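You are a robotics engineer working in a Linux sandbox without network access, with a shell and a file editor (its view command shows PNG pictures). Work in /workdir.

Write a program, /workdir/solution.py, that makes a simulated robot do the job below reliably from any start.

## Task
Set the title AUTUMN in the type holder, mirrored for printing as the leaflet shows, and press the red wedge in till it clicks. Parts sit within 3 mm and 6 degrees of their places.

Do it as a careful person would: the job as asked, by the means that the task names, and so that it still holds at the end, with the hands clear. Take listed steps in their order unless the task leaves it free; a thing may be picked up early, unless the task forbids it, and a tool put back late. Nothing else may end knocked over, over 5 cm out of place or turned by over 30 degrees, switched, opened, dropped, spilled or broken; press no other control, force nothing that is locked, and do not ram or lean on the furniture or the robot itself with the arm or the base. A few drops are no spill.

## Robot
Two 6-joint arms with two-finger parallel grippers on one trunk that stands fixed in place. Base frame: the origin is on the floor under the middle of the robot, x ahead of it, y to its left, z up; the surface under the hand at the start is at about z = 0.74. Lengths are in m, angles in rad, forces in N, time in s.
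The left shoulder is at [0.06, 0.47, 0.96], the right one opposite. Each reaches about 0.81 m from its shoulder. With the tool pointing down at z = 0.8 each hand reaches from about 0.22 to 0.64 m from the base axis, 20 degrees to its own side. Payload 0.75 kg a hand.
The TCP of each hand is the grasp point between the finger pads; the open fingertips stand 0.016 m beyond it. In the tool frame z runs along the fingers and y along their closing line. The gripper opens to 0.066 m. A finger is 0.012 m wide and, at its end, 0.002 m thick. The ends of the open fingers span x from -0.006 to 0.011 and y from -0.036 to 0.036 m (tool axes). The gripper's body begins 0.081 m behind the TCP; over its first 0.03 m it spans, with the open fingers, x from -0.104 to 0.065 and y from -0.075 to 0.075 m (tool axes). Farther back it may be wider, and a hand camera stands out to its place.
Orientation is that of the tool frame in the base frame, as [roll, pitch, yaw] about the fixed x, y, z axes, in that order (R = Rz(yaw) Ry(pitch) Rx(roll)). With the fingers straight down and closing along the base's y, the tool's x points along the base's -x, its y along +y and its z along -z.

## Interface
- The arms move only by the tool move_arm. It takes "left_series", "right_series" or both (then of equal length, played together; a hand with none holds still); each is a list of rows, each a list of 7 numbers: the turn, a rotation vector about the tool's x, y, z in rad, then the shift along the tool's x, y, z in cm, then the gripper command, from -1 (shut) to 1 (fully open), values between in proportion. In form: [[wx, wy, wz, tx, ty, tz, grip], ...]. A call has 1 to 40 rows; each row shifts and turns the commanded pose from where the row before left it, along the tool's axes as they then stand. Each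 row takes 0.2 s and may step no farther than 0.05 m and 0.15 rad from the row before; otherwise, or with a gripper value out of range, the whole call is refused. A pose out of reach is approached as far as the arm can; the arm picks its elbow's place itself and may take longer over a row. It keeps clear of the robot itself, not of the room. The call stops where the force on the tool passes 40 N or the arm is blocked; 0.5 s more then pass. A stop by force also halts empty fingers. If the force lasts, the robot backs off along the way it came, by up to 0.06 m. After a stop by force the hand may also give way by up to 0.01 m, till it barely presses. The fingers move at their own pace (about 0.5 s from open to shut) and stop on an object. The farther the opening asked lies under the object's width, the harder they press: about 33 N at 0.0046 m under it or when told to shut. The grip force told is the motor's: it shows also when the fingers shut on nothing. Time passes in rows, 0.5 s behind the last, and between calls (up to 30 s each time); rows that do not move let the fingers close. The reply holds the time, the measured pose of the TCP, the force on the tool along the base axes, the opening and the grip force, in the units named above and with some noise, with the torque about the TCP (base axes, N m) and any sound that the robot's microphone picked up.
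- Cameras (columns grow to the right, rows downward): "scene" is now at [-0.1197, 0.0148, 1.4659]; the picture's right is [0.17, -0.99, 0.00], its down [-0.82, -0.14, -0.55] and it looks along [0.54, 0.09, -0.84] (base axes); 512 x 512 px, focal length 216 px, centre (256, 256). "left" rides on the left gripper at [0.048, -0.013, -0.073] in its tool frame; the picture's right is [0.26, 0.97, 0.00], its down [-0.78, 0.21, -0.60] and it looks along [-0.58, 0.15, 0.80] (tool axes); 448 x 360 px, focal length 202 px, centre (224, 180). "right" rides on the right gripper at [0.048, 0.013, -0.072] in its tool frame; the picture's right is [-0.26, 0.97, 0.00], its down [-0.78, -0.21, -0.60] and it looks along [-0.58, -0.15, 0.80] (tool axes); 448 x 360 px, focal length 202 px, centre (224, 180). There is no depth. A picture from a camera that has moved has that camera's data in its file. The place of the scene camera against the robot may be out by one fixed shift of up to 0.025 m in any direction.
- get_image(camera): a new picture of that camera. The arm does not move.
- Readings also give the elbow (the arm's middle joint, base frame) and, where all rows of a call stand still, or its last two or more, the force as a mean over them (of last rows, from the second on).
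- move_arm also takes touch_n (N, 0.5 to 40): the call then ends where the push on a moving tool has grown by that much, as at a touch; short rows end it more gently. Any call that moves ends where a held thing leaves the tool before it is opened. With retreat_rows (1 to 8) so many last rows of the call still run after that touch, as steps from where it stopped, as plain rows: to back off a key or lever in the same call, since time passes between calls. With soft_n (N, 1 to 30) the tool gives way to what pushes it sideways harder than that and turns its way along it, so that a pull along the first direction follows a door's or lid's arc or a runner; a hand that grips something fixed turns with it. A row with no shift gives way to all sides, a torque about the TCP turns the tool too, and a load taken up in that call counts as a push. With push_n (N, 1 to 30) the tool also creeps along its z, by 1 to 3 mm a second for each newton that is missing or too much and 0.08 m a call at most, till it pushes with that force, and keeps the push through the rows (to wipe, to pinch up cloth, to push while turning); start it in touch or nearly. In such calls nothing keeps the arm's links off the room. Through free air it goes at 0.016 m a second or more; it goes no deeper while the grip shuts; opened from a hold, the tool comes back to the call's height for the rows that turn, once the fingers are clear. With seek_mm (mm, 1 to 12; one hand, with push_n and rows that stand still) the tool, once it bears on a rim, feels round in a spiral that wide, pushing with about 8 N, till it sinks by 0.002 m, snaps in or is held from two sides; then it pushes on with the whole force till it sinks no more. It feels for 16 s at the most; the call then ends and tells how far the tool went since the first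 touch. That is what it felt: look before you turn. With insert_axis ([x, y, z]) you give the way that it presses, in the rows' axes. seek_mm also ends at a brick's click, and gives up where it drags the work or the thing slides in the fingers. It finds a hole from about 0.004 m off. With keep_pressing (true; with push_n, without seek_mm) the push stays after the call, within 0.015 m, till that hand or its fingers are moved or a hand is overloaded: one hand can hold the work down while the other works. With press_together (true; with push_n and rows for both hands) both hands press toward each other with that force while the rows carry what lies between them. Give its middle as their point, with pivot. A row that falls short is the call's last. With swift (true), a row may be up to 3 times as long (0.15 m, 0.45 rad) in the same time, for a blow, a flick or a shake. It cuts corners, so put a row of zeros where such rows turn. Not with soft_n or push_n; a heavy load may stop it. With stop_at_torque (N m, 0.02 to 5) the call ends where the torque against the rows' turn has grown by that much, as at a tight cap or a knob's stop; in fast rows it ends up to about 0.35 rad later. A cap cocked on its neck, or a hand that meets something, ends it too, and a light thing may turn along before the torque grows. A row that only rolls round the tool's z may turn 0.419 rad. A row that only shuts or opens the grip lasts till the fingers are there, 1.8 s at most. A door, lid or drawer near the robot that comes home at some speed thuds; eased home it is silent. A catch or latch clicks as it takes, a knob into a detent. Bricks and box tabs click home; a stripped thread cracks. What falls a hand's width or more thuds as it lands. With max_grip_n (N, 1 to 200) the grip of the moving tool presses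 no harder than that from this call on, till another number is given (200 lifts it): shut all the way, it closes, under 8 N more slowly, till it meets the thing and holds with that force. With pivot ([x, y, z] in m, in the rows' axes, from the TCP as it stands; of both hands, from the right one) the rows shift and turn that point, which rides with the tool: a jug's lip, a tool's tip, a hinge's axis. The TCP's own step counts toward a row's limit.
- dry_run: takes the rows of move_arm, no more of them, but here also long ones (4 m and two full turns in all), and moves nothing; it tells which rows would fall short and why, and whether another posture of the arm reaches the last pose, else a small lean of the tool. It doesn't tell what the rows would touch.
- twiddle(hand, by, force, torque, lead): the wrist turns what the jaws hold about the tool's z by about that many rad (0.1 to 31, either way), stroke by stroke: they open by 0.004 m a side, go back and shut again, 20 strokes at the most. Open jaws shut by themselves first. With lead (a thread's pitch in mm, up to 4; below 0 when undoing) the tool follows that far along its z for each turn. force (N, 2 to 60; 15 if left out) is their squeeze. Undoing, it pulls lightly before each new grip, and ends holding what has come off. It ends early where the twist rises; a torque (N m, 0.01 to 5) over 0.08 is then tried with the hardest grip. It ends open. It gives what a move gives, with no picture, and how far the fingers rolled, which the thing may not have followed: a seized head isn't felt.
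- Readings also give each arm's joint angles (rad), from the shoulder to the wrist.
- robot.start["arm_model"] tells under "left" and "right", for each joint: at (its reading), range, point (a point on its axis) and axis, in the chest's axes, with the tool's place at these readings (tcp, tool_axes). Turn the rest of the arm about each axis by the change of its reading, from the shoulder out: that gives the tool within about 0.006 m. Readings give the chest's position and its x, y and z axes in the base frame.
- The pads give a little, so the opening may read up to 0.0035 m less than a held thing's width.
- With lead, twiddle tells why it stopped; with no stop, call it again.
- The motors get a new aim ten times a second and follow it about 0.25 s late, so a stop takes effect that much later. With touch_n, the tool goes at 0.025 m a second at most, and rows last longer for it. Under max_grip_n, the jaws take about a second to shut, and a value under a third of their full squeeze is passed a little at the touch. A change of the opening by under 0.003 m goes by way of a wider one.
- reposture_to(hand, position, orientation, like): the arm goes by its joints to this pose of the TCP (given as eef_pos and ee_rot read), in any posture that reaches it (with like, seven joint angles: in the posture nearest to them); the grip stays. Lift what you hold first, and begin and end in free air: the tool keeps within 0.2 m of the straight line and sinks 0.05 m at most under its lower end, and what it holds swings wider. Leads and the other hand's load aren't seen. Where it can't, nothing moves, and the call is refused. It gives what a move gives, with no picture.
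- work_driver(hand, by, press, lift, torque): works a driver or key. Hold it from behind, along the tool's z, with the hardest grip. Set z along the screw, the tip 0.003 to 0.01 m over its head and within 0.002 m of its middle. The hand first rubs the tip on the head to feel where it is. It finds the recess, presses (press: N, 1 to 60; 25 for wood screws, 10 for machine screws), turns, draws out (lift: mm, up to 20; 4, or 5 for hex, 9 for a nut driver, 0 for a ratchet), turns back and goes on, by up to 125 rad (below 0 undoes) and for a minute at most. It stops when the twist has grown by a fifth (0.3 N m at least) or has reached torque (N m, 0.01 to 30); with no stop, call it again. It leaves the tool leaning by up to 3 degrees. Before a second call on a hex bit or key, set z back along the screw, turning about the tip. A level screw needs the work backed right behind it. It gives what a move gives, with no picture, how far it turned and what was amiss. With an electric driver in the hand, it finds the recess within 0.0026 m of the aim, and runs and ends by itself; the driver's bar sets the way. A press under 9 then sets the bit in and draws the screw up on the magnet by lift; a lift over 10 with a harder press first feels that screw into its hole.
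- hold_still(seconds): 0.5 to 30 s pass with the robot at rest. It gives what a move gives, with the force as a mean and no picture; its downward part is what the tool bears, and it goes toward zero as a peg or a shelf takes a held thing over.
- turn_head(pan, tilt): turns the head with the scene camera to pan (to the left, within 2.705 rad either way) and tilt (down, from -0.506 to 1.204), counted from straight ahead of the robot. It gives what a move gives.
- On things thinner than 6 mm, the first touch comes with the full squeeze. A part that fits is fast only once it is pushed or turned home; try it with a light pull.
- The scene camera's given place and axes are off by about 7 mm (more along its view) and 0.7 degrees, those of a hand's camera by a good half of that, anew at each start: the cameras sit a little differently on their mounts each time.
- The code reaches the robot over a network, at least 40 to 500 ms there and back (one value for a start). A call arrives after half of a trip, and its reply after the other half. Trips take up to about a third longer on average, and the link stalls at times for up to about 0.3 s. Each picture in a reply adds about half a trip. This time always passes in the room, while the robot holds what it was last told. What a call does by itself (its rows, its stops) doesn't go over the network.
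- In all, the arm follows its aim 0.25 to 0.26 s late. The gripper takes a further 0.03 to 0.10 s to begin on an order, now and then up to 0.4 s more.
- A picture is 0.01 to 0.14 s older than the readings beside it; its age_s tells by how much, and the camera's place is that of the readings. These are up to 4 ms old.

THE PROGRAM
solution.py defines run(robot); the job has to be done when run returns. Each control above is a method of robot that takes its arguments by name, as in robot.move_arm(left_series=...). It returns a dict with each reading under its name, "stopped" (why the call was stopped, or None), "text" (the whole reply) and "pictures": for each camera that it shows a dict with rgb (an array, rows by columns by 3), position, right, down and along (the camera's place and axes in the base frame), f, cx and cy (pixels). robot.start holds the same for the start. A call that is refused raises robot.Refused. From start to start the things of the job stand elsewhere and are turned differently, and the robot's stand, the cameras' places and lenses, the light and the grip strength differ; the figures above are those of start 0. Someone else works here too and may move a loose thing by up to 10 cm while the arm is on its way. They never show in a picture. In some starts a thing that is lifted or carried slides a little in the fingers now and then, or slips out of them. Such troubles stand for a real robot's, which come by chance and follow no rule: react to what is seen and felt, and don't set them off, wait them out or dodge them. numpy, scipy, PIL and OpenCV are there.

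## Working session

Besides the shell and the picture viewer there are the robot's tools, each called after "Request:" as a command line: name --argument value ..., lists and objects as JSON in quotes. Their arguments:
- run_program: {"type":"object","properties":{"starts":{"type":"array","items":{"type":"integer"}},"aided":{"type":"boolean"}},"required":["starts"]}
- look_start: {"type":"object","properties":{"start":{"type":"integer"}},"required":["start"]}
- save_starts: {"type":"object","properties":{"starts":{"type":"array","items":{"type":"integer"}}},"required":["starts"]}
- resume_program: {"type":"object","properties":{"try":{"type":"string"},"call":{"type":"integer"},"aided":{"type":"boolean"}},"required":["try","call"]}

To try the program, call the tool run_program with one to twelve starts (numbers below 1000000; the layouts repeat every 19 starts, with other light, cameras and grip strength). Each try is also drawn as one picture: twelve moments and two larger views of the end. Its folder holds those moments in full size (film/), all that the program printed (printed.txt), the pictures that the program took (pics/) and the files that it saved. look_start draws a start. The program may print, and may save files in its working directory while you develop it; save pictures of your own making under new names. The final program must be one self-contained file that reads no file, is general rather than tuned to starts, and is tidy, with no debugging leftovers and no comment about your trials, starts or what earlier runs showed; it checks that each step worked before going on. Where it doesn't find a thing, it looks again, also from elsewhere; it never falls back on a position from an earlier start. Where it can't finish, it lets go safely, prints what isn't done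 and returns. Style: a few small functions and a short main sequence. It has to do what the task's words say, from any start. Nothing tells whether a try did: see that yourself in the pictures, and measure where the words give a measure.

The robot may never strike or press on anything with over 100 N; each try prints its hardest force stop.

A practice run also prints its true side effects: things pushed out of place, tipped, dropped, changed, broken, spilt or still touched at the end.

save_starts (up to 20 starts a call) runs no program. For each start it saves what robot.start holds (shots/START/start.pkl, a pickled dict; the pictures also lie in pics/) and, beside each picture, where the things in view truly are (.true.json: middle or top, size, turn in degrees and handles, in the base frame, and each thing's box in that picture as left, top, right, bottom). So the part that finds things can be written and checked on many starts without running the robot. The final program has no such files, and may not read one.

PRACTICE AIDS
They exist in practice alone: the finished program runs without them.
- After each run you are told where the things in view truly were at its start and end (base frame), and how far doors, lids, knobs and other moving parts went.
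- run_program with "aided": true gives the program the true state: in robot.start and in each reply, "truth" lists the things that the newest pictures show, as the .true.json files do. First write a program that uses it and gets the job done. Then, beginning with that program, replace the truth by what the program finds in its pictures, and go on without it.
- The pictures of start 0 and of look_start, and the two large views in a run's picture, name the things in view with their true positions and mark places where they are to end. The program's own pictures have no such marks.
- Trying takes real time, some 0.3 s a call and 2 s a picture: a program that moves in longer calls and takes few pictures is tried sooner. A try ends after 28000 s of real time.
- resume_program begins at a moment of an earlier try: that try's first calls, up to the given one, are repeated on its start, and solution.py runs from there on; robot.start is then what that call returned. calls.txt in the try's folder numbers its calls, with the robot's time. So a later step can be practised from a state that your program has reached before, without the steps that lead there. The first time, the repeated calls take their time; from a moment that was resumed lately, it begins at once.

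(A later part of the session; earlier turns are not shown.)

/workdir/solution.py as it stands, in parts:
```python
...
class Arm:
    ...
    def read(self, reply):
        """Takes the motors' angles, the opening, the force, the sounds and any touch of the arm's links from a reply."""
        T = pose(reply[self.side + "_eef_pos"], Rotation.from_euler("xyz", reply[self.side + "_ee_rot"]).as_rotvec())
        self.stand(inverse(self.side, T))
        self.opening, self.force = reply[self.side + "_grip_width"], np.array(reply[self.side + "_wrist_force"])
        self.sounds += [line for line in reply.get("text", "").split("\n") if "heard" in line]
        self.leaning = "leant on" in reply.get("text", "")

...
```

```bash
cd /workdir; cat dev/build.sh; dev/build.sh final; wc -l solution.py; python -c "import ast;ast.parse(open('solution.py').read())"; grep -n -i -E "open\(|debug|truth|pickle|imwrite|trace|print\(" solution.py
```

```text
#!/bin/bash
# build.sh [extra main] : development build; build.sh final : the final file
cd /workdir
if [ "$1" = final ]; then cat src/p*.py > solution.py; else cat src/p*.py $1 dev/debug.py > solution.py; fi
python -m py_compile solution.py && wc -l solution.py
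1564 solution.py
1564 solution.py
793:        unsure = np.sqrt(np.trace(doubt[:3, :3]))
805:        return guess, doubt, np.trace(doubt[:3, :3]) < (10 * MM) ** 2
1530:            print(f"Setback: {trouble}.")
1553:        print(f"{TITLE} is set and the wedge has clicked in.")
1555:        print(f"Not done: still to be set: {', '.join(missing)}; the wedge isn't pressed in.")
1557:        print("Not done: " + ("the row doesn't show as seated." if world.latched() else "the wedge hasn't clicked in."))
```

```bash
cd /workdir; sed -n 1,520p solution.py
```

```text
"""Sets the title AUTUMN, mirrored, in the type holder and presses the wedge in till it clicks.

It surveys the table, sets the blocks one by one from the brass stop on, checks the row after each,
and ends with the wedge; after a setback it surveys anew. The main sequence is at the end of the file.
The hand cameras measure every thing by its edges, and one Kalman filter keeps the things' poses
together with the errors of the arms' readings. Poses are 4 x 4 matrices, in metres and radians.
"""
import contextlib
import copy
import itertools
from collections import namedtuple

import cv2
import numpy as np
from numpy.linalg import inv, norm
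from scipy.spatial.transform import Rotation

MM, DEG = 1e-3, np.pi / 180
TABLE = 0.74
TITLE = "AUTUMN"


# ---------------------------------------------------------------- geometry

def pose(shift=(0, 0, 0), turn=(0, 0, 0)):
    T = np.eye(4)
    T[:3, :3], T[:3, 3] = cv2.Rodrigues(np.array(turn, float))[0], shift
    return T


def up(height):
    return pose((0, 0, height))


def roll(angle):
    return pose(turn=(angle, 0, 0))


def pitch(angle):
    return pose(turn=(0, angle, 0))


def yaw(angle):
    return pose(turn=(0, 0, angle))


def gap(A, B):
    """Shift and turn that lead from pose A to pose B, in A's axes."""
    D = inv(A) @ B
    return np.r_[D[:3, 3], cv2.Rodrigues(D[:3, :3])[0].ravel()]


def apply(T, points):
    return np.asarray(points) @ T[:3, :3].T + T[:3, 3]


def grid(*axes):
    return np.stack(np.meshgrid(*axes, indexing="ij"), -1).reshape(-1, len(axes)).astype(float)


def spread(mm, deg):
    """Standard deviations of a pose, from millimetres and degrees."""
    return np.r_[np.ones(3) * mm * MM, np.ones(3) * deg * DEG]


FACES = [np.eye(4), roll(np.pi / 2), pitch(np.pi / 2), roll(-np.pi / 2), pitch(-np.pi / 2)]    # upright, and on each side
QUARTER_TURNS = [pose(turn=turn) for turn in Rotation.create_group("O").as_rotvec()]


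# ---------------------------------------------------------------- the arms' kinematics

SIGN = {"left": -1, "right": 1}
UPPER_ARM, FOREARM, HAND, CRANK = 0.30594, 0.3, 0.1998, 0.1974


def shoulder(side):
    return np.array([0.06, -0.47 * SIGN[side], 0.96])


def forward(side, q):
    s = SIGN[side]
    elbow = pose(shoulder(side), (0, 0, s * q[0])) @ pitch(q[1] + CRANK) @ pose((0, 0, UPPER_ARM), (0, q[2] - CRANK, 0))
    return elbow @ pose((0, 0, FOREARM), (0, 0, s * q[3])) @ pitch(q[4]) @ pose((0, 0, HAND), (0, 0, s * q[5]))


def inverse(side, T):
    """Joint angles for a tool pose; the elbow comes out straight where the pose is too far."""
    s, wrist = SIGN[side], T[:3, 3] - HAND * T[:3, 2] - shoulder(side)
    bend = np.arccos(np.clip((wrist @ wrist - UPPER_ARM ** 2 - FOREARM ** 2) / (2 * UPPER_ARM * FOREARM), -1, 1))
    swing = np.arctan2(wrist[1], wrist[0])
    lift = np.arccos(wrist[2] / norm(wrist)) - np.arctan2(FOREARM * np.sin(bend), UPPER_ARM + FOREARM * np.cos(bend))
    W = (yaw(swing) @ pitch(lift + bend)).T @ T
    return np.array([s * swing, lift - CRANK, bend + CRANK, s * np.arctan2(W[1, 2], W[0, 2]),
                     np.arccos(np.clip(W[2, 2], -1, 1)), s * np.arctan2(W[2, 1], -W[2, 0])])


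# ---------------------------------------------------------------- shapes (given in mm)

WIDTH = dict(A=25, U=23, T=21, M=31, N=27, W=35, V=19, wedge=14)
DEPTH, BODY, TYPE_HIGH, WEDGE_HIGH = 30, 21, 23, 19.5
LEDGE, FLOOR, RAIL_TOP, RAIL_IN, RAIL_OUT, STOP, END = 14, 15, 23.3, 15.9, 23.1, 83.7, 97
WEDGE_PROFILE = [-4.4, 0, 4.4, 0, 7, 6, 7, WEDGE_HIGH, -7, WEDGE_HIGH, -7, 6]
GLYPHS = dict(
    A=[[-2, 12.6, 1.8, 12.6, 9.6, -10.5, 11.4, -10.7, 11.4, -12.5, 4.6, -12.5, 4.6, -10.7, 6.9, -10.3, 5, -4.2, -2.2, -4.2,
        -3.9, -10.3, -1.4, -10.7, -1.4, -12.5, -10.6, -12.5, -10.6, -10.7, -8.7, -10.2], [1.3, 7.2, -1.2, -1.9, 4.1, -1.9]],
    U=[[-10, 12.5, -3, 12.5, -3, 10.6, -5.2, 10.2, -5.2, -5, -3.8, -8, -1, -9.2, 2, -8, 3.3, -5, 3.3, 10.2, 0.6, 10.6, 0.6, 12.5,
        10.3, 12.5, 10.3, 10.6, 8.4, 10.2, 8.4, -5, 6.5, -9.7, 3.5, -11.9, 0, -12.5, -3.5, -11.7, -6, -9.3, -7.5, -5, -7.5, 10.2, -10, 10.6]],
    T=[[-9.2, 12.5, 9.2, 12.5, 9.2, 5.2, 7.4, 5.2, 6.6, 9.7, 2.4, 9.7, 2.4, -10.1, 5.3, -10.6, 5.3, -12.5, -5.3, -12.5, -5.3, -10.6,
        -2.4, -10.1, -2.4, 9.7, -6.6, 9.7, -7.4, 5.2, -9.2, 5.2]],
    M=[[-14.2, 12.5, -6, 12.5, 0.2, -2.5, 5.7, 12.5, 14, 12.5, 14, 10.6, 11.2, 10, 11.2, -10, 14, -10.6, 14, -12.5, 6, -12.5, 6, -10.6,
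        8.8, -10, 8.8, 6, 2, -12.5, 0.3, -12.5, -6.4, 5.8, -6.4, -10, -3.5, -10.6, -3.5, -12.5, -14.2, -12.5, -14.2, -10.6, -11.7, -10,
        -11.7, 10, -14.2, 10.6]],
    N=[[-12, 12.5, -3.5, 12.5, -3.5, 10.6, -6.3, 10, -6.3, -1.7, 4.5, 12.5, 12.2, 12.5, 12.2, 10.6, 9.1, 10, 9.1, -10, 12.2, -10.6,
        12.2, -12.5, 3.7, -12.5, 3.7, -10.6, 6.4, -10, 6.3, 6.2, -6.3, -12.5, -8.9, -12.5, -8.9, 10, -12, 10.6]],
    W=[[-16.1, 12.5, -8.4, 12.5, -8.4, 10.6, -11.2, 10, -7.9, -2, -2.9, 10.4, -0.6, 10.4, 4.7, -2, 8.8, 10, 6.2, 10.6, 6.2, 12.5,
        16.1, 12.5, 16.1, 10.6, 14.2, 10, 7.2, -12.5, 4.8, -12.5, -0.4, 1.8, -5.4, -12.5, -7.8, -12.5, -14, 10, -16.1, 10.6]],
    V=[[-8, 12.5, -3.4, 12.5, -3.4, 10.6, -4.5, 10, -1.2, -3, 2.5, 10, 1.2, 10.6, 1.2, 12.5, 8, 12.5, 8, 10.6, 6.8, 10, 0.9, -12.5,
        -0.9, -12.5, -6.7, 10, -8, 10.6]])

# Mixes of red, green and blue that are greater inside an outline than outside; GREY: either way.
WARM, RED, INK, DARK, GREY = (0.7, 0, -0.7), (0.4, -0.8, 0.4), (-0.7, 0, 0.7), (-0.08, -0.08, -0.08), (0, 0, 0)

# edges: per short piece its two ends, the normals of its two faces and its tint. solids: boxes that hide things.
Shape = namedtuple("Shape", "edges solids corners glyph")


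def edge(a, b, normal, other_normal, tint, length=4):
    ends = np.linspace(a, b, int(np.ceil(norm(np.subtract(b, a)) / length)) + 1) * MM
    return [(p, q, normal, other_normal, tint) for p, q in zip(ends, ends[1:])]


def prism(outline, low, high, tint, length=4):
    """Edge pieces of an upright prism whose outline runs clockwise."""
    points, pieces = np.reshape(outline, (-1, 2)).astype(float), []
    normals = [np.array([a[1] - b[1], b[0] - a[0], 0]) / norm(b - a) for a, b in zip(points, np.roll(points, -1, 0))]
    for i, (a, b) in enumerate(zip(points, np.roll(points, -1, 0))):
        if norm(b - a) > 2:
            pieces += edge([*a, high], [*b, high], normals[i], (0, 0, 1), tint, length)
            pieces += edge([*a, low], [*b, low], normals[i], (0, 0, -1), tint, length)
        if high - low > 5:
            pieces += edge([*a, low], [*a, high], normals[i], normals[i - 1], tint, length)
    return pieces


def box(x, y, z, tint, length=4):
    return prism([x[0], y[0], x[0], y[1], x[1], y[1], x[1], y[0]], *z, tint, length)


def block_shape(letter):
    body = ((-WIDTH[letter] / 2, WIDTH[letter] / 2), (-DEPTH / 2, DEPTH / 2), (0, BODY))
    edges = box(*body, WARM) + [piece for line in GLYPHS[letter] for piece in prism(line, BODY, TYPE_HIGH, INK)]
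    glyph = [[np.c_[np.reshape(line, (-1, 2)), np.full(len(line) // 2, z)] * MM for line in GLYPHS[letter]] for z in (BODY, TYPE_HIGH)]
    return Shape(np.array(edges), np.array([body]) * MM, grid(*body) * MM, glyph)


def wedge_shape():
    profile = np.reshape(WEDGE_PROFILE, (-1, 2))[::-1]
    edges = np.array(prism(profile, -14.5, 14.5, RED))
    edges[:, :4] = apply(roll(np.pi / 2), edges[:, :4])
    corners = np.array([(x, y, z) for x, z in profile for y in (-14.5, 14.5)])
    solids = [((-7, 7), (-14.5, 14.5), (6, WEDGE_HIGH)), ((-4.4, 4.4), (-14.5, 14.5), (0, 6))]
    return Shape(edges, np.array(solids) * MM, corners * MM, [])


def holder_shape():
    """A base, two rails, the brass stop and the red end."""
    parts = [((-END, END), (-29.6, 29.6), (0, LEDGE), GREY),
             ((-END, END), (RAIL_IN, RAIL_OUT), (LEDGE, RAIL_TOP), GREY), ((-END, END), (-RAIL_OUT, -RAIL_IN), (LEDGE, RAIL_TOP), GREY),
             ((STOP, END), (-RAIL_IN, RAIL_IN), (LEDGE, 26), WARM), ((-END, -STOP), (-RAIL_IN, RAIL_IN), (LEDGE, 22.4), RED)]
    edges = np.array([piece for part in parts for piece in box(*part, 8 if part[3] is GREY else 4)])
    off_table = edges[:, :2, 2].max(1) > 0
    return Shape(edges[off_table], np.array([part[:3] for part in parts]) * MM, grid((-END, END), (-30, 30), (0, 27)) * MM, [])


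FINGER_BACK, FINGER_FRONT = ((-2.9, 0.1, 15), (-18.9, 4.5, -30)), ((7, 3.2, 15), (12.7, 14.3, -12))


def finger_points(points, opening, sign):
    """Points of one finger, given outward from its pad, in the tool's frame (mm)."""
    return (np.array(points, float) + (0, opening / MM / 2, 0)) * (1, sign, 1)


def fingers_shape(opening):
    """The lines where the fingers stand out against the table, as the hand's camera sees them."""
    edges = []
    for s in (-1, 1):
        for line, outward in ((FINGER_BACK, (0, -s, 0)), (FINGER_FRONT, (0, 0.3 * s, 1)), (((-1.4, 0, 16), (5.5, 0, 16)), (0, -s, 1))):
            edges += edge(*finger_points(line, opening, s), outward, (0, 0, 0), DARK)
    return Shape(np.array(edges), [], None, [])


SHAPES = {**{letter: block_shape(letter) for letter in GLYPHS}, "wedge": wedge_shape(), "holder": holder_shape()}


# ---------------------------------------------------------------- measuring in one picture

Fit = namedtuple("Fit", "pose rows misses matched count")
WINDOW, PLAY = 48, 8
LYING = spread((3, 3, 0.1), (0.1, 0.1, 4))


class View:
    """A hand camera's picture, balanced to grey, with its colour classes. Poses here are in the camera's frame."""

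    def __init__(self, picture):
        rgb = picture["rgb"].astype(np.float32)
        pixels = rgb.reshape(-1, 3)[::7] + 1
        pale = pixels[np.ptp(pixels, axis=1) < 0.25 * pixels.max(1)]
        pale = pale[pale.sum(1) >= 0.6 * np.percentile(pale.sum(1), 95)]
        self.rgb = rgb / np.median(pale / pale.mean(1, keepdims=True), axis=0) * (160 / np.median(pale))
        self.rgb = self.rgb.astype(np.float32)
        self.focal, self.centre = picture["f"], np.array([picture["cx"], picture["cy"]]) - 0.5
        r, g, b = cv2.GaussianBlur(self.rgb, (0, 0), 0.6).transpose(2, 0, 1)
        self.warmth, self.redness = (r - b) / (r + 15), (r - 2 * g + b) / (r + 15)
        self.free, self.lit = np.ones(rgb.shape[:2], np.uint8), cv2.dilate(r, np.ones((5, 5))) > 30
        relief = cv2.morphologyEx(g, cv2.MORPH_GRADIENT, np.ones((3, 3)))
        self.plain = (self.warmth < 0.16) & (g > 75) & (relief < 16)

    @property
    def bare(self):
        """The pixels that show an even, pale surface."""
        return self.plain * self.free

    def project(self, points):
        return points[..., :2] / np.maximum(points[..., 2:], 0.01) * self.focal + self.centre

    def sample(self, image, pixels):
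        """Values of an image at these pixels, zero outside it."""
        u, v = np.round(pixels).astype(int).T
        inside = (u > 2) & (v > 2) & (u < image.shape[1] - 3) & (v < image.shape[0] - 3)
        return image[v * inside, u * inside] * inside

    def cover(self, points, margin):
        """Rules out the pixels behind the hull of these points."""
        hull = cv2.convexHull(np.round(self.project(points)).astype(np.int32))
        cv2.fillConvexPoly(self.free, hull, 0)
        cv2.polylines(self.free, [hull], True, 0, 2 * margin + 1)


def hidden(points, blockers):
    """Which points lie behind one of the (shape, pose) pairs."""
    behind = np.zeros(len(points), bool)
    for shape, T in blockers:
        eye, local = inv(T)[:3, 3], apply(inv(T), points)
        for solid in shape.solids:
            passes = (solid + (0.1 * MM, -0.1 * MM) - local[..., None]) / (eye - local + 1e-12)[..., None]
            behind |= np.maximum(passes.min(2).max(1), 0) < np.minimum(passes.max(2).min(1), 1)
    return behind


def visible_edges(view, shape, T, blockers, masked):
    """The edge pieces that should show, and whether each lies on an outline or is a crease."""
    edges = shape.edges
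    middle = edges[:, :2].mean(1)
    front = np.einsum("nfk,nk->nf", edges[:, 2:4], inv(T)[:3, 3] - middle) > 0
    outline = (front[:, 0] != front[:, 1]) | ~edges[:, 3].any(1)
    keep = outline | (front.all(1) & (edges[:, 4, 0] >= 0))
    ends = apply(T, edges[:, :2])
    pixels = view.project(ends)
    keep &= (ends[..., 2].min(1) > 0.025) & (norm(pixels[:, 0] - pixels[:, 1], axis=1) > 1.2)
    keep &= view.sample(view.free if masked else view.lit, pixels.mean(1)) > 0
    keep[keep] = ~hidden(ends[keep].reshape(-1, 3), blockers + [(shape, T)]).reshape(-1, 2).any(1)
    return edges[keep], outline[keep]


def find_edges(view, edges, outline, T, radius):
    """Looks across each piece for its step in colour: gives normals, the steps' places along them, and weights."""
    ends = view.project(apply(T, edges[:, :2]))
    along, middle = ends[:, 1] - ends[:, 0], ends.mean(1)
    normal = along[:, ::-1] * (1, -1) / norm(along, axis=1, keepdims=True)
    outside = view.project(apply(T, edges[:, :2].mean(1) + MM * edges[:, 2:4].sum(1))) - middle
    normal *= np.where((outside * normal).sum(1, keepdims=True) < 0, -1, 1)
    offsets = np.arange(-2 * radius - 3, 2 * radius + 4) / 2
    xy = middle[:, None, None] + normal[:, None, None] * offsets[:, None, None] + along[:, None, None] * np.linspace(-0.35, 0.35, 4)[:, None]
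    strip = cv2.remap(view.rgb, xy.reshape(len(edges), -1, 2).astype(np.float32), None, cv2.INTER_CUBIC, borderMode=cv2.BORDER_REPLICATE)
    profile = strip.reshape(len(edges), len(offsets), -1, 3).mean(2)
    fall = profile[:, :-2] - profile[:, 2:]
    signed = outline & edges[:, 4].any(1)
    contrast, coloured = np.abs(fall.mean(2)), edges[:, 4].sum(1, keepdims=True) > -0.1
    step = np.where(signed[:, None], np.einsum("nok,nk->no", fall, edges[:, 4]) + 0.3 * contrast * coloured, contrast)
    before, here, after = step[:, :-2], step[:, 1:-1], step[:, 2:]
    merit = np.minimum(here, 25) * (here >= before) * (here > after) * np.exp(-(offsets[2:-2] / radius) ** 2)
    best = np.arange(len(edges)), merit.argmax(1)
    offset = offsets[2:-2][best[1]] + 0.25 * (before - after)[best] / np.minimum((before - 2 * here + after)[best], -1e-6)
    weight = np.minimum(here[best] / 12, 1) * (merit[best] > 2) * np.where(outline | ~edges[:, 4].any(1), 1, 0.4)
    return normal, (middle * normal).sum(1) + np.where(weight > 0, offset, 0), weight


def fit_edges(view, shape, guess, doubt, blockers, radii, masked=True):
    """Moves a shape from a guess (with that covariance) onto its edges in the picture."""
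    T, stiffness = guess, inv(doubt)
    edges, outline = visible_edges(view, shape, T, blockers, masked)
    for n, radius in enumerate(radii):
        if n == len(radii) - 2:
            edges, outline = visible_edges(view, shape, T, blockers, masked)
        if len(edges) < 8:
            return Fit(guess, None, None, 0, 0)
        normal, place, weight = find_edges(view, edges, outline, T, radius)
        middle = edges[:, :2].mean(1)
        for scale in (radius / 2, radius / 3, radius / 4):
            points = apply(T, middle)
            miss = place - (view.project(points) * normal).sum(1)
            pull = np.c_[normal, -(normal * points[:, :2]).sum(1) / points[:, 2]] * view.focal / points[:, 2:] @ T[:3, :3]
            trust = weight / np.sqrt(1 + (miss / scale) ** 2) / (0.3 + scale)
            rows, misses = np.c_[pull, np.cross(middle, pull)] * trust[:, None], miss * trust
            change = np.linalg.solve(rows.T @ rows + stiffness, rows.T @ misses - stiffness @ gap(guess, T))
            T = T @ pose(change[:3], change[3:])
    Q, R = np.linalg.qr(rows)
    # Edges along a direction say nothing of a slip that way, so the share that is matched is the worse of x's and y's.
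    sharp = outline | ~edges[:, 4].any(1)
    say = (pull[:, :2] ** 2 / (np.square(pull).sum(1, keepdims=True) + 1e-9) + 0.02) * sharp[:, None]
    matched = ((weight > 0) & (np.abs(miss) < 0.9)) @ say / (say.sum(0) + 1e-9)
    return Fit(T, R, Q.T @ (misses - rows @ change), matched.min(), sharp.sum())


def best_fit(view, shape, guess, doubt, blockers, masked=True):
    """Fits from the guess and, unless that is plainly right, from beside it: parallel edges can mislead."""
    doubt = doubt + np.diag(spread(0.7, 0.5) ** 2)
    best = fit_edges(view, shape, guess, doubt, blockers, (5, 4, 3, 2, 2), masked)
    for axis in (1, 0) if masked else (2, 0, 1):
        sigma, way = np.sqrt(doubt[axis, axis]), np.eye(3)[axis]
        if best.count >= 10 and (best.matched < 0.8 or sigma > 1.2 * MM):
            starts = [best.pose @ pose(way * (gap(best.pose, guess)[axis] + k * max(1.1 * sigma, 2 * MM))) for k in (-2, -1, 1, 2)]
            fits = [best] + [fit_edges(view, shape, start, doubt, blockers, (5, 4, 3, 2, 2), masked) for start in starts]
            best = max(fits, key=lambda fit: fit.matched - 0.01 * gap(guess, fit.pose) @ inv(doubt) @ gap(guess, fit.pose))
    return best


def tint_of(view, kind):
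    return view.redness if kind == "wedge" else view.warmth * (view.redness < 0.3)


def evidence(tint, faintest=0.4):
    """From +1 where a pixel has a part's tint to -1 where it hasn't, measured against the strongest tint nearby."""
    return np.clip((tint / np.maximum(cv2.dilate(tint, np.ones((7, 7))), faintest) - 0.5) * 4, -1, 1)


def sketch(shape, T, to_window):
    """For each pixel of a small window, its shares of the part's sides, its top and its letter."""
    def pixels(points):
        return np.round((to_window(apply(T, points)) * 3 + 1) * 16).astype(np.int32)

    canvas = np.zeros((3 * WINDOW, 3 * WINDOW, 3), np.uint8)
    cv2.fillConvexPoly(canvas, cv2.convexHull(pixels(shape.corners)), (255, 0, 0), shift=4)
    cv2.fillConvexPoly(canvas, cv2.convexHull(pixels(shape.corners[shape.corners[:, 2] > 0.015])), (0, 255, 0), shift=4)
    for layer in shape.glyph:
        cv2.fillPoly(canvas, [pixels(line) for line in layer], (0, 0, 255), shift=4)
    return cv2.resize(canvas, (WINDOW, WINDOW), interpolation=cv2.INTER_AREA).astype(np.float32) / 255


def match_sketches(view, guesses, usable):
    """Slides each (kind, pose) guess over one spot of the picture: gives (gain, kind, pose), the best first."""
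    kind, T = guesses[0]
    centre = apply(T, SHAPES[kind].corners.mean(0))
    zoom = WINDOW / 0.054 * centre[2] ** 2 / view.focal / norm(centre)
    corner = view.project(centre) * zoom - WINDOW / 2
    shift = np.float32([[zoom, 0, PLAY - corner[0]], [0, zoom, PLAY - corner[1]]])
    tint, red, weight = (cv2.warpAffine(image.astype(np.float32), shift, (WINDOW + 2 * PLAY,) * 2)
                         for image in (tint_of(view, kind), view.rgb[..., 0], usable))
    colour = evidence(tint, 0.3)
    light = np.clip((red / np.percentile(np.r_[red[colour * weight > 0], 1], 85) - 0.7) / 0.15, -1, 1)
    ink = -light * np.where(light < 0, 1, np.maximum(colour, 0.3))
    seen = np.dstack([colour, np.minimum(colour, light), ink]).astype(np.float32) * weight[..., None]
    found = []
    for kind, T in guesses:
        drawn = sketch(SHAPES[kind], T, lambda points: view.project(points) * zoom - corner)
        _, gain, _, best = cv2.minMaxLoc(cv2.matchTemplate(seen, drawn, cv2.TM_CCORR))
        found.append((gain, kind, pose(np.r_[np.subtract(best, PLAY) / zoom * centre[2] / view.focal, 0]) @ T))
    return sorted(found, key=lambda entry: -entry[0])


def read_off(view, guesses, usable, blockers):
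    """Picks, of many (kind, pose) guesses for one spot, the one that both colours and edges bear out. Gives its kind and fit."""
    rough = [(kind, fit_edges(view, SHAPES[kind], T, np.diag(spread(3, (2, 2, 5)) ** 2), blockers, (3, 2, 2)))
             for _, kind, T in match_sketches(view, guesses, usable)[:5]]
    enough = max(fit.matched for _, fit in rough) - 0.1
    _, kind, T = match_sketches(view, [(kind, fit.pose) for kind, fit in rough if fit.matched >= enough], usable)[0]
    return kind, fit_edges(view, SHAPES[kind], T, np.diag(spread(3, 2) ** 2), blockers, (2, 2, 2))


def fit_in_all(sights, shape, T):
    """Fits a part at about this pose in each (view, camera, blockers). Gives the mean score, and the pose from the best fit."""
    fits = [(fit_edges(view, shape, inv(camera) @ T, np.diag(spread(4, 5 if sights[1:] else 10) ** 2), blockers, (5, 3, 2, 2)), camera)
            for view, camera, blockers in sights]
    fit, camera = max(fits, key=lambda entry: entry[0].matched * (entry[0].count > 20))
    return np.mean([fit.count * (fit.matched - 0.6) for fit, _ in fits]), camera @ fit.pose


def best_in_all(sights, shape, guesses, count):
    return sorted((fit_in_all(sights, shape, T) for T in guesses), key=lambda entry: -entry[0])[:count]


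def any_way(shape, point):
    """Poses of a part's box about a point: on each face, flat or tilted."""
    tilts = [np.eye(4)] + [turn(angle * DEG) for turn in (roll, pitch) for angle in (-22, 22)]
    return [pose(point) @ yaw(angle * DEG) @ tilt @ face @ pose(-shape.corners.mean(0))
            for angle in range(0, 180, 15) for tilt in tilts for face in FACES[:3]]


def laid_flat(shape, T):
    """The nearest pose in which a part lies flat on the table."""
    axis, middle = T[:3, np.abs(T[2, :3]).argmax()], apply(T, shape.corners.mean(0))
    axis = axis * np.sign(axis[2])
    T = pose(middle, np.cross(axis, (0, 0, 1)) / np.sinc(np.arccos(min(axis[2], 1)) / np.pi)) @ pose(-middle) @ T
    return up(TABLE - apply(T, shape.corners)[:, 2].min()) @ T


def which_way_up(sights, shape, guesses):
    """The best of these poses and of their quarter turns, with its score and its doubt. Lying flat on the table is likeliest."""
    middle = pose(shape.corners.mean(0))
    for count in (2, 1):
        guesses = [T @ middle @ turn @ inv(middle) for _, T in best_in_all(sights, shape, guesses, count) for turn in QUARTER_TURNS]
    score, T = best_in_all(sights, shape, guesses, 1)[0]
    flat_score, flat = best_in_all(sights, shape, [laid_flat(shape, guess) for guess in guesses], 1)[0]
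    if flat_score > 0.75 * score and abs(apply(flat, shape.corners)[:, 2].min() - TABLE) < 0.007:
        return flat_score, laid_flat(shape, flat), LYING
    return score, T, spread(3, 4)


def blobs(mask, smallest=25):
    """Middles and areas of the patches of a mask."""
    mask = cv2.morphologyEx(mask.astype(np.uint8), cv2.MORPH_CLOSE, np.ones((3, 3)))
    _, _, stats, middles = cv2.connectedComponentsWithStats(mask)
    return [(middle, area) for middle, area in zip(middles[1:], stats[1:, 4]) if area >= smallest]


# ---------------------------------------------------------------- what is known

class Belief:
    """A Kalman filter over small errors; each user owns some of its columns."""

    def __init__(self):
        self.x, self.P = np.zeros(0), np.zeros((0, 0))

    def add(self, sigma):
        cols = np.arange(len(sigma)) + len(self.x)
        self.x, self.P = np.pad(self.x, (0, len(sigma))), np.pad(self.P, (0, len(sigma)))
        self.blur(cols, sigma)
        return cols

    def blur(self, cols, sigma, keep=1.0):
        """Keeps that share of these errors and adds new doubt to them."""
        self.x[cols] *= keep
        self.P[cols] *= keep
        self.P[:, cols] *= keep
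        self.P[cols, cols] += np.square(sigma)

    def expect(self, predict, cols):
        """A predicted pose, its slope in the errors, and its covariance."""
        T, slope = predict(), np.zeros((6, len(self.x)))
        for col in cols:
            self.x[col] += 1e-3
            slope[:, col] = gap(T, predict()) / 1e-3
            self.x[col] -= 1e-3
        return T, slope, slope @ self.P @ slope.T

    def absorb(self, predict, cols, fit, sigma, gate=30):
        """Takes in a fitted pose, unless it is too far from the predicted one."""
        T, slope, doubt = self.expect(predict, cols)
        surprise = fit.rows @ gap(T, fit.pose) + fit.misses
        weight = inv(fit.rows @ (doubt + np.diag(sigma ** 2)) @ fit.rows.T + np.eye(6))
        if surprise @ weight @ surprise > gate:
            return False
        link = self.P @ (fit.rows @ slope).T
        self.x += link @ weight @ surprise
        self.P -= link @ weight @ link.T
        self.P = (self.P + self.P.T) / 2
        return True


ON_TABLE = spread((100, 100, 0.1), (0.1, 0.1, 30))


class Thing:
    """The holder or a part. It rides with its parent: an arm, the holder, or nothing."""

    def __init__(self, belief, kind, T):
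        self.belief, self.kind, self.own = belief, kind, belief.add(np.zeros(6))
        self.clarity, self.seen, self.presses = 0, False, 0
        self.grip, self.steady, self.taken_from = None, False, None
        self.put(T, ON_TABLE)

    @property
    def shape(self):
        return SHAPES[self.kind]

    @property
    def cols(self):
        return np.r_[self.own, self.parent.cols] if self.parent else self.own

    def put(self, T, sigma, parent=None):
        self.base, self.parent = T, parent
        self.belief.blur(self.own, sigma, keep=0)

    def local(self):
        error = self.belief.x[self.own]
        T = pose(turn=error[3:]) @ self.base
        T[:3, 3] = self.base[:3, 3] + error[:3]
        return T

    def pose(self):
        return self.parent.pose() @ self.local() if self.parent else self.local()

    def solids(self):
        """The corners of each of its boxes, the letter included."""
        letter = (TYPE_HIGH - BODY) * MM * bool(self.shape.glyph)
        return [apply(self.pose(), grid(x, y, z + (0, letter))) for x, y, z in self.shape.solids]

    def is_stray(self):
        """Whether it lies otherwise than upright on the table."""
        return self.pose()[2, 2] < 0.98 or self.pose()[2, 3] > TABLE + 0.005


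# ---------------------------------------------------------------- an arm

class Setback(Exception):
    """A step didn't work: look again and begin it anew."""


TROUBLES = (Setback, ValueError, IndexError, cv2.error)    # the last three come of a picture that makes no sense
```

```bash
cd /workdir; sed -n 520,860p solution.py
```

```text
TROUBLES = (Setback, ValueError, IndexError, cv2.error)    # the last three come of a picture that makes no sense
WOBBLE = spread(0.7, 0.3)
ARM_ERRORS = np.r_[np.array([0.8, 0.6, 0.7, 2.8, 2.3, 2.3]) * DEG, spread(4, 0.1), spread(1.3, 0.3), WOBBLE]    # joints, base, tool
BACKLASH = np.array([4, 24, 7, 3, 3, 3]) / 1000
ANY_JOINTS, SHOULDER = np.array(list(itertools.product((0, 1), repeat=6))[1:]), np.eye(6)[1]
JOINT_RANGE = np.array([(-1.2, 2.4), (-1.5, 1.19), (0.35, 2.9), (-2.95, 2.95), (0.3, 2.1), (-2.95, 2.95)])


def camera_mount(side):
    s = SIGN[side]
    T = pose((0.0483, 0.013 * s, -0.0724))
    T[:3, :3] = Rotation.from_matrix([[-0.2558 * s, -0.776, -0.5767], [0.9667, -0.2053 * s, -0.1526 * s], [0, -0.5965, 0.8026]]).as_matrix()
    return T


class Arm:
    """q holds the motors' angles and aim their command. A joint sticks while aim - q lies within its backlash round sag."""

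    def __init__(self, robot, side, belief, sounds):
        self.robot, self.side, self.belief, self.sounds = robot, side, belief, sounds
        self.cols = belief.add(ARM_ERRORS)
        self.mount_cols = belief.add(spread((2.5, 2.5, 7), 0.4))
        self.nominal_mount, self.q, self.grip, self.parked, self.tried = camera_mount(side), None, 1.0, False, []
        self.read(robot.start)
        self.begin_anew()

    def begin_anew(self):
        """Takes the command to be where the arm stands, as it is at the start and after a stop."""
        self.aim, self.sag = self.q.copy(), np.zeros(6)

    def read(self, reply):
        """Takes the motors' angles, the opening, the force, the sounds and any touch of the arm's links from a reply."""
        T = pose(reply[self.side + "_eef_pos"], Rotation.from_euler("xyz", reply[self.side + "_ee_rot"]).as_rotvec())
        self.stand(inverse(self.side, T))
        self.opening, self.force = reply[self.side + "_grip_width"], np.array(reply[self.side + "_wrist_force"])
        self.sounds += [line for line in reply.get("text", "").split("\n") if "heard" in line]
        self.leaning = "leant on" in reply.get("text", "")

    def stand(self, q):
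        """Takes on new angles. The farther they are from the old, the less the passing errors stay the same."""
        if self.q is not None:
            keep = np.exp(-norm(q - self.q) / 0.7)
            self.belief.blur(self.cols[-6:], WOBBLE * np.sqrt(1 - keep ** 2) + spread(0.05, 0.02), keep)
        self.q = q

    def pose(self, q=None):
        """Where the tool truly is at these motor angles."""
        e = self.belief.x[self.cols]
        tool = forward(self.side, (self.q if q is None else q) + e[:6])
        return pose(e[6:9], e[9:12]) @ tool @ pose(e[12:15] + e[18:21], e[15:18] + e[21:24])

    def angles(self, T):
        """The motor angles that truly bring the tool to a pose."""
        e = self.belief.x[self.cols]
        return inverse(self.side, inv(pose(e[6:9], e[9:12])) @ T @ inv(pose(e[12:15] + e[18:21], e[15:18] + e[21:24]))) - e[:6]

    def reserve(self, T):
        """How far the joints stay from their limits at a pose; below zero it is out of reach."""
        q = self.angles(T)
        return min((q - JOINT_RANGE[:, 0]).min(), (JOINT_RANGE[:, 1] - q).min())

    def mount(self):
        e = self.belief.x[self.mount_cols]
        return self.nominal_mount @ pose(e[:3], e[3:])

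    def camera(self, q=None):
        return self.pose(q) @ self.mount()

    def send(self, aims, pace=0.03):
        """Leads the command through these joint angles, at most `pace` metres a row, and eases into the last."""
        rows, T = [], forward(self.side, self.aim)
        for aim in aims:
            if aim is not aims[-1] and np.abs(aim - self.aim).max() < 0.004:
                continue
            count = max(norm(gap(T, forward(self.side, aim))[:3]) / pace, np.abs(aim - self.aim).sum() / 0.14)
            shares = np.linspace(0, 1, int(count) + 2)[1:]
            if aim is aims[-1] and count > 0.3:
                shares = np.r_[shares[:-1], 1 - shares[0] * np.array([0.4, 0.1, 0])]
            for share in shares:
                change = gap(T, forward(self.side, self.aim + share * (aim - self.aim)))
                rows.append([*change[3:].tolist(), *(100 * change[:3]).tolist(), self.grip])
                T = T @ pose(change[:3], change[3:])
            self.aim = aim
        rows = rows or [[0] * 6 + [self.grip]]
        for first in range(0, len(rows), 40):
            try:
                reply = self.robot.move_arm(**{self.side + "_series": rows[first:first + 40]})
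            except self.robot.Refused as refusal:
                raise Setback(f"a move was refused: {refusal}")
            self.read(reply)
            if reply["stopped"]:
                self.begin_anew()
                raise Setback(f"the {self.side} arm was stopped: {reply['stopped']}")

    def take_up(self, aim, q, change):
        """How far the command must go before the joints begin on a change."""
        way = np.sign(change) * (np.abs(change) > 1e-4)
        return way * np.maximum(BACKLASH / 2 - way * (aim - q - self.sag), 0)

    def follow(self, path, pace=0.03):
        """Moves through these motor angles, taking up each joint's backlash as it turns round."""
        aims, stretch = [self.aim], np.zeros(6)
        for start, end in zip([self.q] + path, path):
            aims.append(aims[-1] + self.take_up(aims[-1], start, end - start))
            aims.append(aims[-1] + end - start)
            stretch = np.where(stretch * (end - start) < 0, 0, stretch) + end - start
        self.send(aims, pace)
        slid = np.sign(stretch) * (stretch + self.q - path[-1]) > 0.006
        self.sag = np.where(slid, self.aim - self.q - np.sign(stretch) * BACKLASH / 2, self.sag)

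    def settle(self, target, point, tolerance, tries=6, force=12, movers=ANY_JOINTS):
        """Creeps up on a pose of a point that rides with the tool, by the joints that promise most, unless it presses down too hard."""
        for _ in range(tries):
            T = self.pose() @ point
            miss = gap(T, target) / tolerance
            if np.abs(miss).max() < 1 or self.force[2] > force and target[2, 3] < T[2, 3]:
                return
            slope = np.array([gap(T, self.pose(self.q + step) @ point) / tolerance for step in np.eye(6) * 1e-3]).T / 1e-3
            choices = []
            for joints in movers:
                change = np.linalg.lstsq(slope * joints, miss, rcond=None)[0] * joints
                doubt = 0.08 * np.abs(self.take_up(self.aim, self.q, change)) + 0.03 * np.abs(change) + 0.001
                choices.append((np.square(slope @ change - miss).sum() + np.square(slope * joints * doubt).sum() / 2, change))
            before = self.aim
            self.follow([self.q + min(choices, key=lambda choice: choice[0])[1]], pace=0.008)
            if self.leaning:
                self.send([before])
                raise Setback(f"the {self.side} arm touches something")

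    def relax(self, sag):
        """Stops pressing: brings the command back to where it lay with the hand in free air."""
        self.sag = sag
        self.send([self.q + sag], pace=0.008)

    def set_opening(self, opening):
        self.grip = float(np.clip(opening / 0.033 - 1, -1, 1))
        self.send([])


# ---------------------------------------------------------------- the things on the table

FINGER_HULL = [*FINGER_BACK, *FINGER_FRONT, (-3, 0, 16), (7, 0, 16), (-31, 8, -65), (16, 18, -26), (6, 70, -34), (-31, 70, -65)]
GOOD_MATCH, FULL_MATCH, CLEAR = 0.6, 0.9, 1400
PAD, IN_HAND = np.array([0.002, 0, 0.011]), spread((1.5, 0.45, 1.5), (1, 5, 1))


def clarity(view, T):
    """Pixels per metre on a level face at this pose, up to what is enough for reading it."""
    return min(view.focal * np.sqrt(abs(T[:3, 2] @ T[:3, 3]) / max(T[2, 3], 0.03) ** 3), CLEAR)


def on_table(T):
    return pose((T[0, 3], T[1, 3], TABLE)) @ yaw(np.arctan2(T[1, 0], T[0, 0]))


def hold(arm, part, T):
    """Takes a part as held at this pose in the tool's frame, but squared up between the pads."""
    axis = T[:3, np.abs(T[1, :3]).argmax()]
    middle = apply(T, (0, 0, 0.015))
    part.put(pose(middle * (1, 0, 1), np.cross(axis * np.sign(axis[1]), (0, 1, 0))) @ pose(-middle) @ T, IN_HAND, arm)


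class World:
    def __init__(self, robot):
        self.belief, self.table, self.sounds = Belief(), Table(), []
        self.arms = [Arm(robot, side, self.belief, self.sounds) for side in SIGN]
        self.robot, self.active, self.holder, self.parts = robot, None, None, []
        self.row_checked, self.setbacks, self.last_place, self.wedge_upright = True, 0, None, True

    def things(self):
        return self.parts + [self.holder] * (self.holder is not None)

    def held(self, arm=None):
        return [part for part in self.parts if part.parent in ([arm] if arm else self.arms)]

    def lying(self):
        return [thing for thing in self.things() if thing.parent not in self.arms]

    def loose(self, kind=None):
        return [part for part in self.parts if not part.parent and kind in (None, part.kind)]

    def row(self):
        """The parts that are set in the holder, from the brass stop on."""
        return sorted((part for part in self.parts if part.parent is self.holder is not None), key=lambda part: -part.local()[0, 3])

    def holder_shows(self):
        return any(thing.seen for thing in self.row() + [self.holder])

    def heights(self, but=None):
        """The map of heights without one part. To get at a stray one, the fingers may brush the holder."""
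        heights = self.table.heights([thing for thing in self.lying() if thing is not but])
        return np.maximum(heights - 0.004, 0) if but and but.is_stray() else heights

    def forget(self):
        """Drops what was learnt of the arms and the table, in case it was wrong. The row and what is held stay known."""
        self.table, self.parts = Table(), [part for part in self.parts if part.parent]
        for arm in self.arms:
            self.belief.blur(arm.cols, ARM_ERRORS, keep=0)
        if self.holder:
            self.holder.put(self.holder.pose(), ON_TABLE)
        for thing in self.things():
            thing.seen = False

    def lose(self, part):
        """Forgets a part that may now lie any way up, but for where to look for it."""
        self.parts.remove(part)
        self.last_place = part.pose()[:3, 3]
        self.wedge_upright &= part.kind != "wedge"

    def anchor(self):
        """Counts all places from the holder's, so that the table's maps stay true while the arms' errors are learnt."""
        change = np.eye(len(self.belief.x))
        for axis in (0, 1):
            places = [thing.own[axis] for thing in self.things() if not thing.parent] + [arm.cols[6 + axis] for arm in self.arms]
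            change[places, self.holder.own[axis]] -= 1
        self.belief.P = change @ self.belief.P @ change.T

    def latched(self):
        """Whether the wedge was heard to click in, and hasn't been heard to come loose since."""
        heard = " ".join(self.sounds)
        return heard.rfind("snap") > heard.rfind("pop")

    def photo(self, arm):
        return View(self.robot.get_image(camera=arm.side)["pictures"][arm.side])

    def mask_fingers(self, view, arm):
        self.measure_fingers(view, arm)
        for s in (-1, 1):
            view.cover(apply(inv(arm.mount()), finger_points(FINGER_HULL, arm.opening, s) * MM), 3)

    def level(self, view, arm):
        """Learns how a camera truly stands over the table from the near blocks, which are hard to mistake."""
        for part in self.loose():
            self.follow(view, arm, part)
        self.find_parts(view, arm, list(GLYPHS), 0.45)

    def study(self, view, arm):
        """Brings all things and the table's map up to date with a picture. Parts come first: they are harder to mistake."""
        for part in self.held(arm):
            if not self.follow(view, arm, part):
                self.find_in_hand(view, arm, part)
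        missed = [part for part in self.lying() if part is not self.holder and not self.follow(view, arm, part)]
        if self.holder and self.follow(view, arm, self.holder) or self.find_holder(view, arm):
            for part in missed:
                self.follow(view, arm, part)
        self.find_parts(view, arm, list(GLYPHS))
        if self.wedge_upright:    # one picture doesn't tell which way up it is
            self.find_parts(view, arm, ["wedge"])
        self.parts = [part for part in self.parts if part.parent or part.seen or not self.is_gone(view, arm, part)]
        known = view.free - self.unexplained(view, arm, [thing for thing in self.lying() if thing.seen])
        self.table.add(view, arm.camera(), self.lying(), known)

    def look(self, arm):
        view = self.photo(arm)
        self.mask_fingers(view, arm)
        self.study(view, arm)
        return view

    def observation(self, arm, thing):
        """How a thing's pose in the arm's camera follows from the errors, and from which."""
        return lambda: inv(arm.camera()) @ thing.pose(), np.unique(np.r_[arm.cols, arm.mount_cols, thing.cols])

    def blockers(self, arm, but=None, held=False):
        return [(thing.shape, inv(arm.camera()) @ thing.pose()) for thing in (self.held(arm) if held else self.things()) if thing is not but]

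    def absorb(self, arm, thing, fit):
        far = norm(fit.pose[:3, 3])
        return self.belief.absorb(*self.observation(arm, thing), fit, spread(0.1 + 2 * far, 0.15 if thing is self.holder else 0.7))

    def measure_fingers(self, view, arm):
        """Finds how the camera sits against the empty fingers. Their whole outline has to show: their cut-outs can mislead."""
        observation = lambda: inv(arm.mount()), arm.mount_cols
        guess, _, doubt = self.belief.expect(*observation)
        unsure = np.sqrt(np.trace(doubt[:3, :3]))
        if unsure > 0.3 * MM and not self.held(arm):
            shifts = grid((0, -4, 4), (0, -4, 4), (0, -8, 8))[:27 if unsure > 3 * MM else 1] * MM
            shape, doubt = fingers_shape(arm.opening), doubt + np.diag(spread(0.3, 0.1) ** 2)
            fits = [fit_edges(view, shape, pose(shift) @ guess, doubt, [], (14, 10, 6, 3, 2, 2)) for shift in shifts]
            fit = max(fits, key=lambda fit: fit.matched)
            if fit.matched > FULL_MATCH:
                self.belief.absorb(*observation, fit, spread(0.25, 0.1))

    def expected(self, arm, thing):
        """A thing's pose in the arm's camera with its covariance, and whether that is sure enough to look for it there."""
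        guess, _, doubt = self.belief.expect(*self.observation(arm, thing))
        return guess, doubt, np.trace(doubt[:3, :3]) < (10 * MM) ** 2

    def follow(self, view, arm, thing):
        """Measures a known thing near where it is expected."""
        thing.seen = False
        if view.sample(np.ones_like(view.free), view.project(apply(inv(arm.camera()) @ thing.pose(), thing.shape.corners))).any():
            guess, doubt, sure = self.expected(arm, thing)
            if sure:
                fit = best_fit(view, thing.shape, guess, doubt, self.blockers(arm, thing), thing.parent is not arm)
                thing.seen = fit.matched > GOOD_MATCH and fit.count > (12 if thing.parent else 20) and self.absorb(arm, thing, fit)
        return thing.seen

    def find_in_hand(self, view, arm, part):
        """Looks for a held part that has slid or turned between the pads."""
        starts = [pose(PAD + (x * MM, 0, z * MM), (0, turn * DEG, 0)) @ pose(-PAD) @ part.local()
                  for x, z, turn in grid((-5, 0, 5), (-4, 0, 4, 8), range(-45, 46, 15))]
        doubt = np.diag(spread(3, (1, 8, 1)) ** 2)
        fits = [fit_edges(view, part.shape, inv(arm.mount()) @ T, doubt, [], (5, 4, 3, 2, 2), False) for T in starts]
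        fit = max(fits, key=lambda fit: fit.matched)
        if fit.matched > GOOD_MATCH and fit.count > 10:
            hold(arm, part, arm.mount() @ fit.pose)
            part.seen = self.absorb(arm, part, fit)

    def on_level(self, view, arm, pixel, height):
        """The point at that height over the table that a pixel shows; None if that is no place for work."""
        camera = arm.camera()
        ray = camera[:3, :3] @ np.r_[(pixel - view.centre) / view.focal, 1]
        point = camera[:3, 3] + ray * (TABLE + height - camera[2, 3]) / ray[2]
        within = 0.15 < point[0] < 0.7 and abs(point[1]) < 0.5 and at(self.table.leaflet, point) == 0
        return point if within and ray[2] < -0.5 * norm(ray) else None

    def holder_guesses(self, view, arm):
        """Poses of the holder that suit a red and a brass patch at its length from each other, or else one such patch."""
        ends = [[point for middle, _ in blobs(mask * view.free) if (point := self.on_level(view, arm, middle, 0.021)) is not None]
                for mask in (view.redness > 0.35, (view.redness < -0.07) & (view.warmth > 0.4))]
        length = (STOP + END) * MM
        for red, brass in itertools.product(*ends):
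            if abs(norm(brass - red) - length) < 0.025:
                yield pose((red + brass) / 2 - (0, 0, 0.021)) @ yaw(np.arctan2(*(brass - red)[1::-1]))
        for x, points in zip((-length / 2, length / 2), ends if self.holder else ()):
            for shift in (point - apply(self.holder.pose(), (x, 0, 0.021)) for point in points):
                if norm(shift) < 0.04:
                    yield pose(shift) @ self.holder.pose()

    def find_holder(self, view, arm):
        doubt = np.diag(spread((4, 4, 1.5), (0.6, 0.6, 2)) ** 2)
        for guess in self.holder_guesses(view, arm):
            inside = [(part.shape, inv(arm.camera()) @ guess @ part.local()) for part in self.row()]
            fit = best_fit(view, SHAPES["holder"], inv(arm.camera()) @ guess, doubt, inside + self.blockers(arm, held=True))
            if fit.matched > 0.7 and fit.count > 60:
                known, self.holder = self.holder, self.holder or Thing(self.belief, "holder", guess)
                self.holder.seen = known and self.absorb(arm, known, fit) or self.place(arm, self.holder, fit)
                return self.holder.seen
        return False

    def place(self, arm, thing, fit):
```

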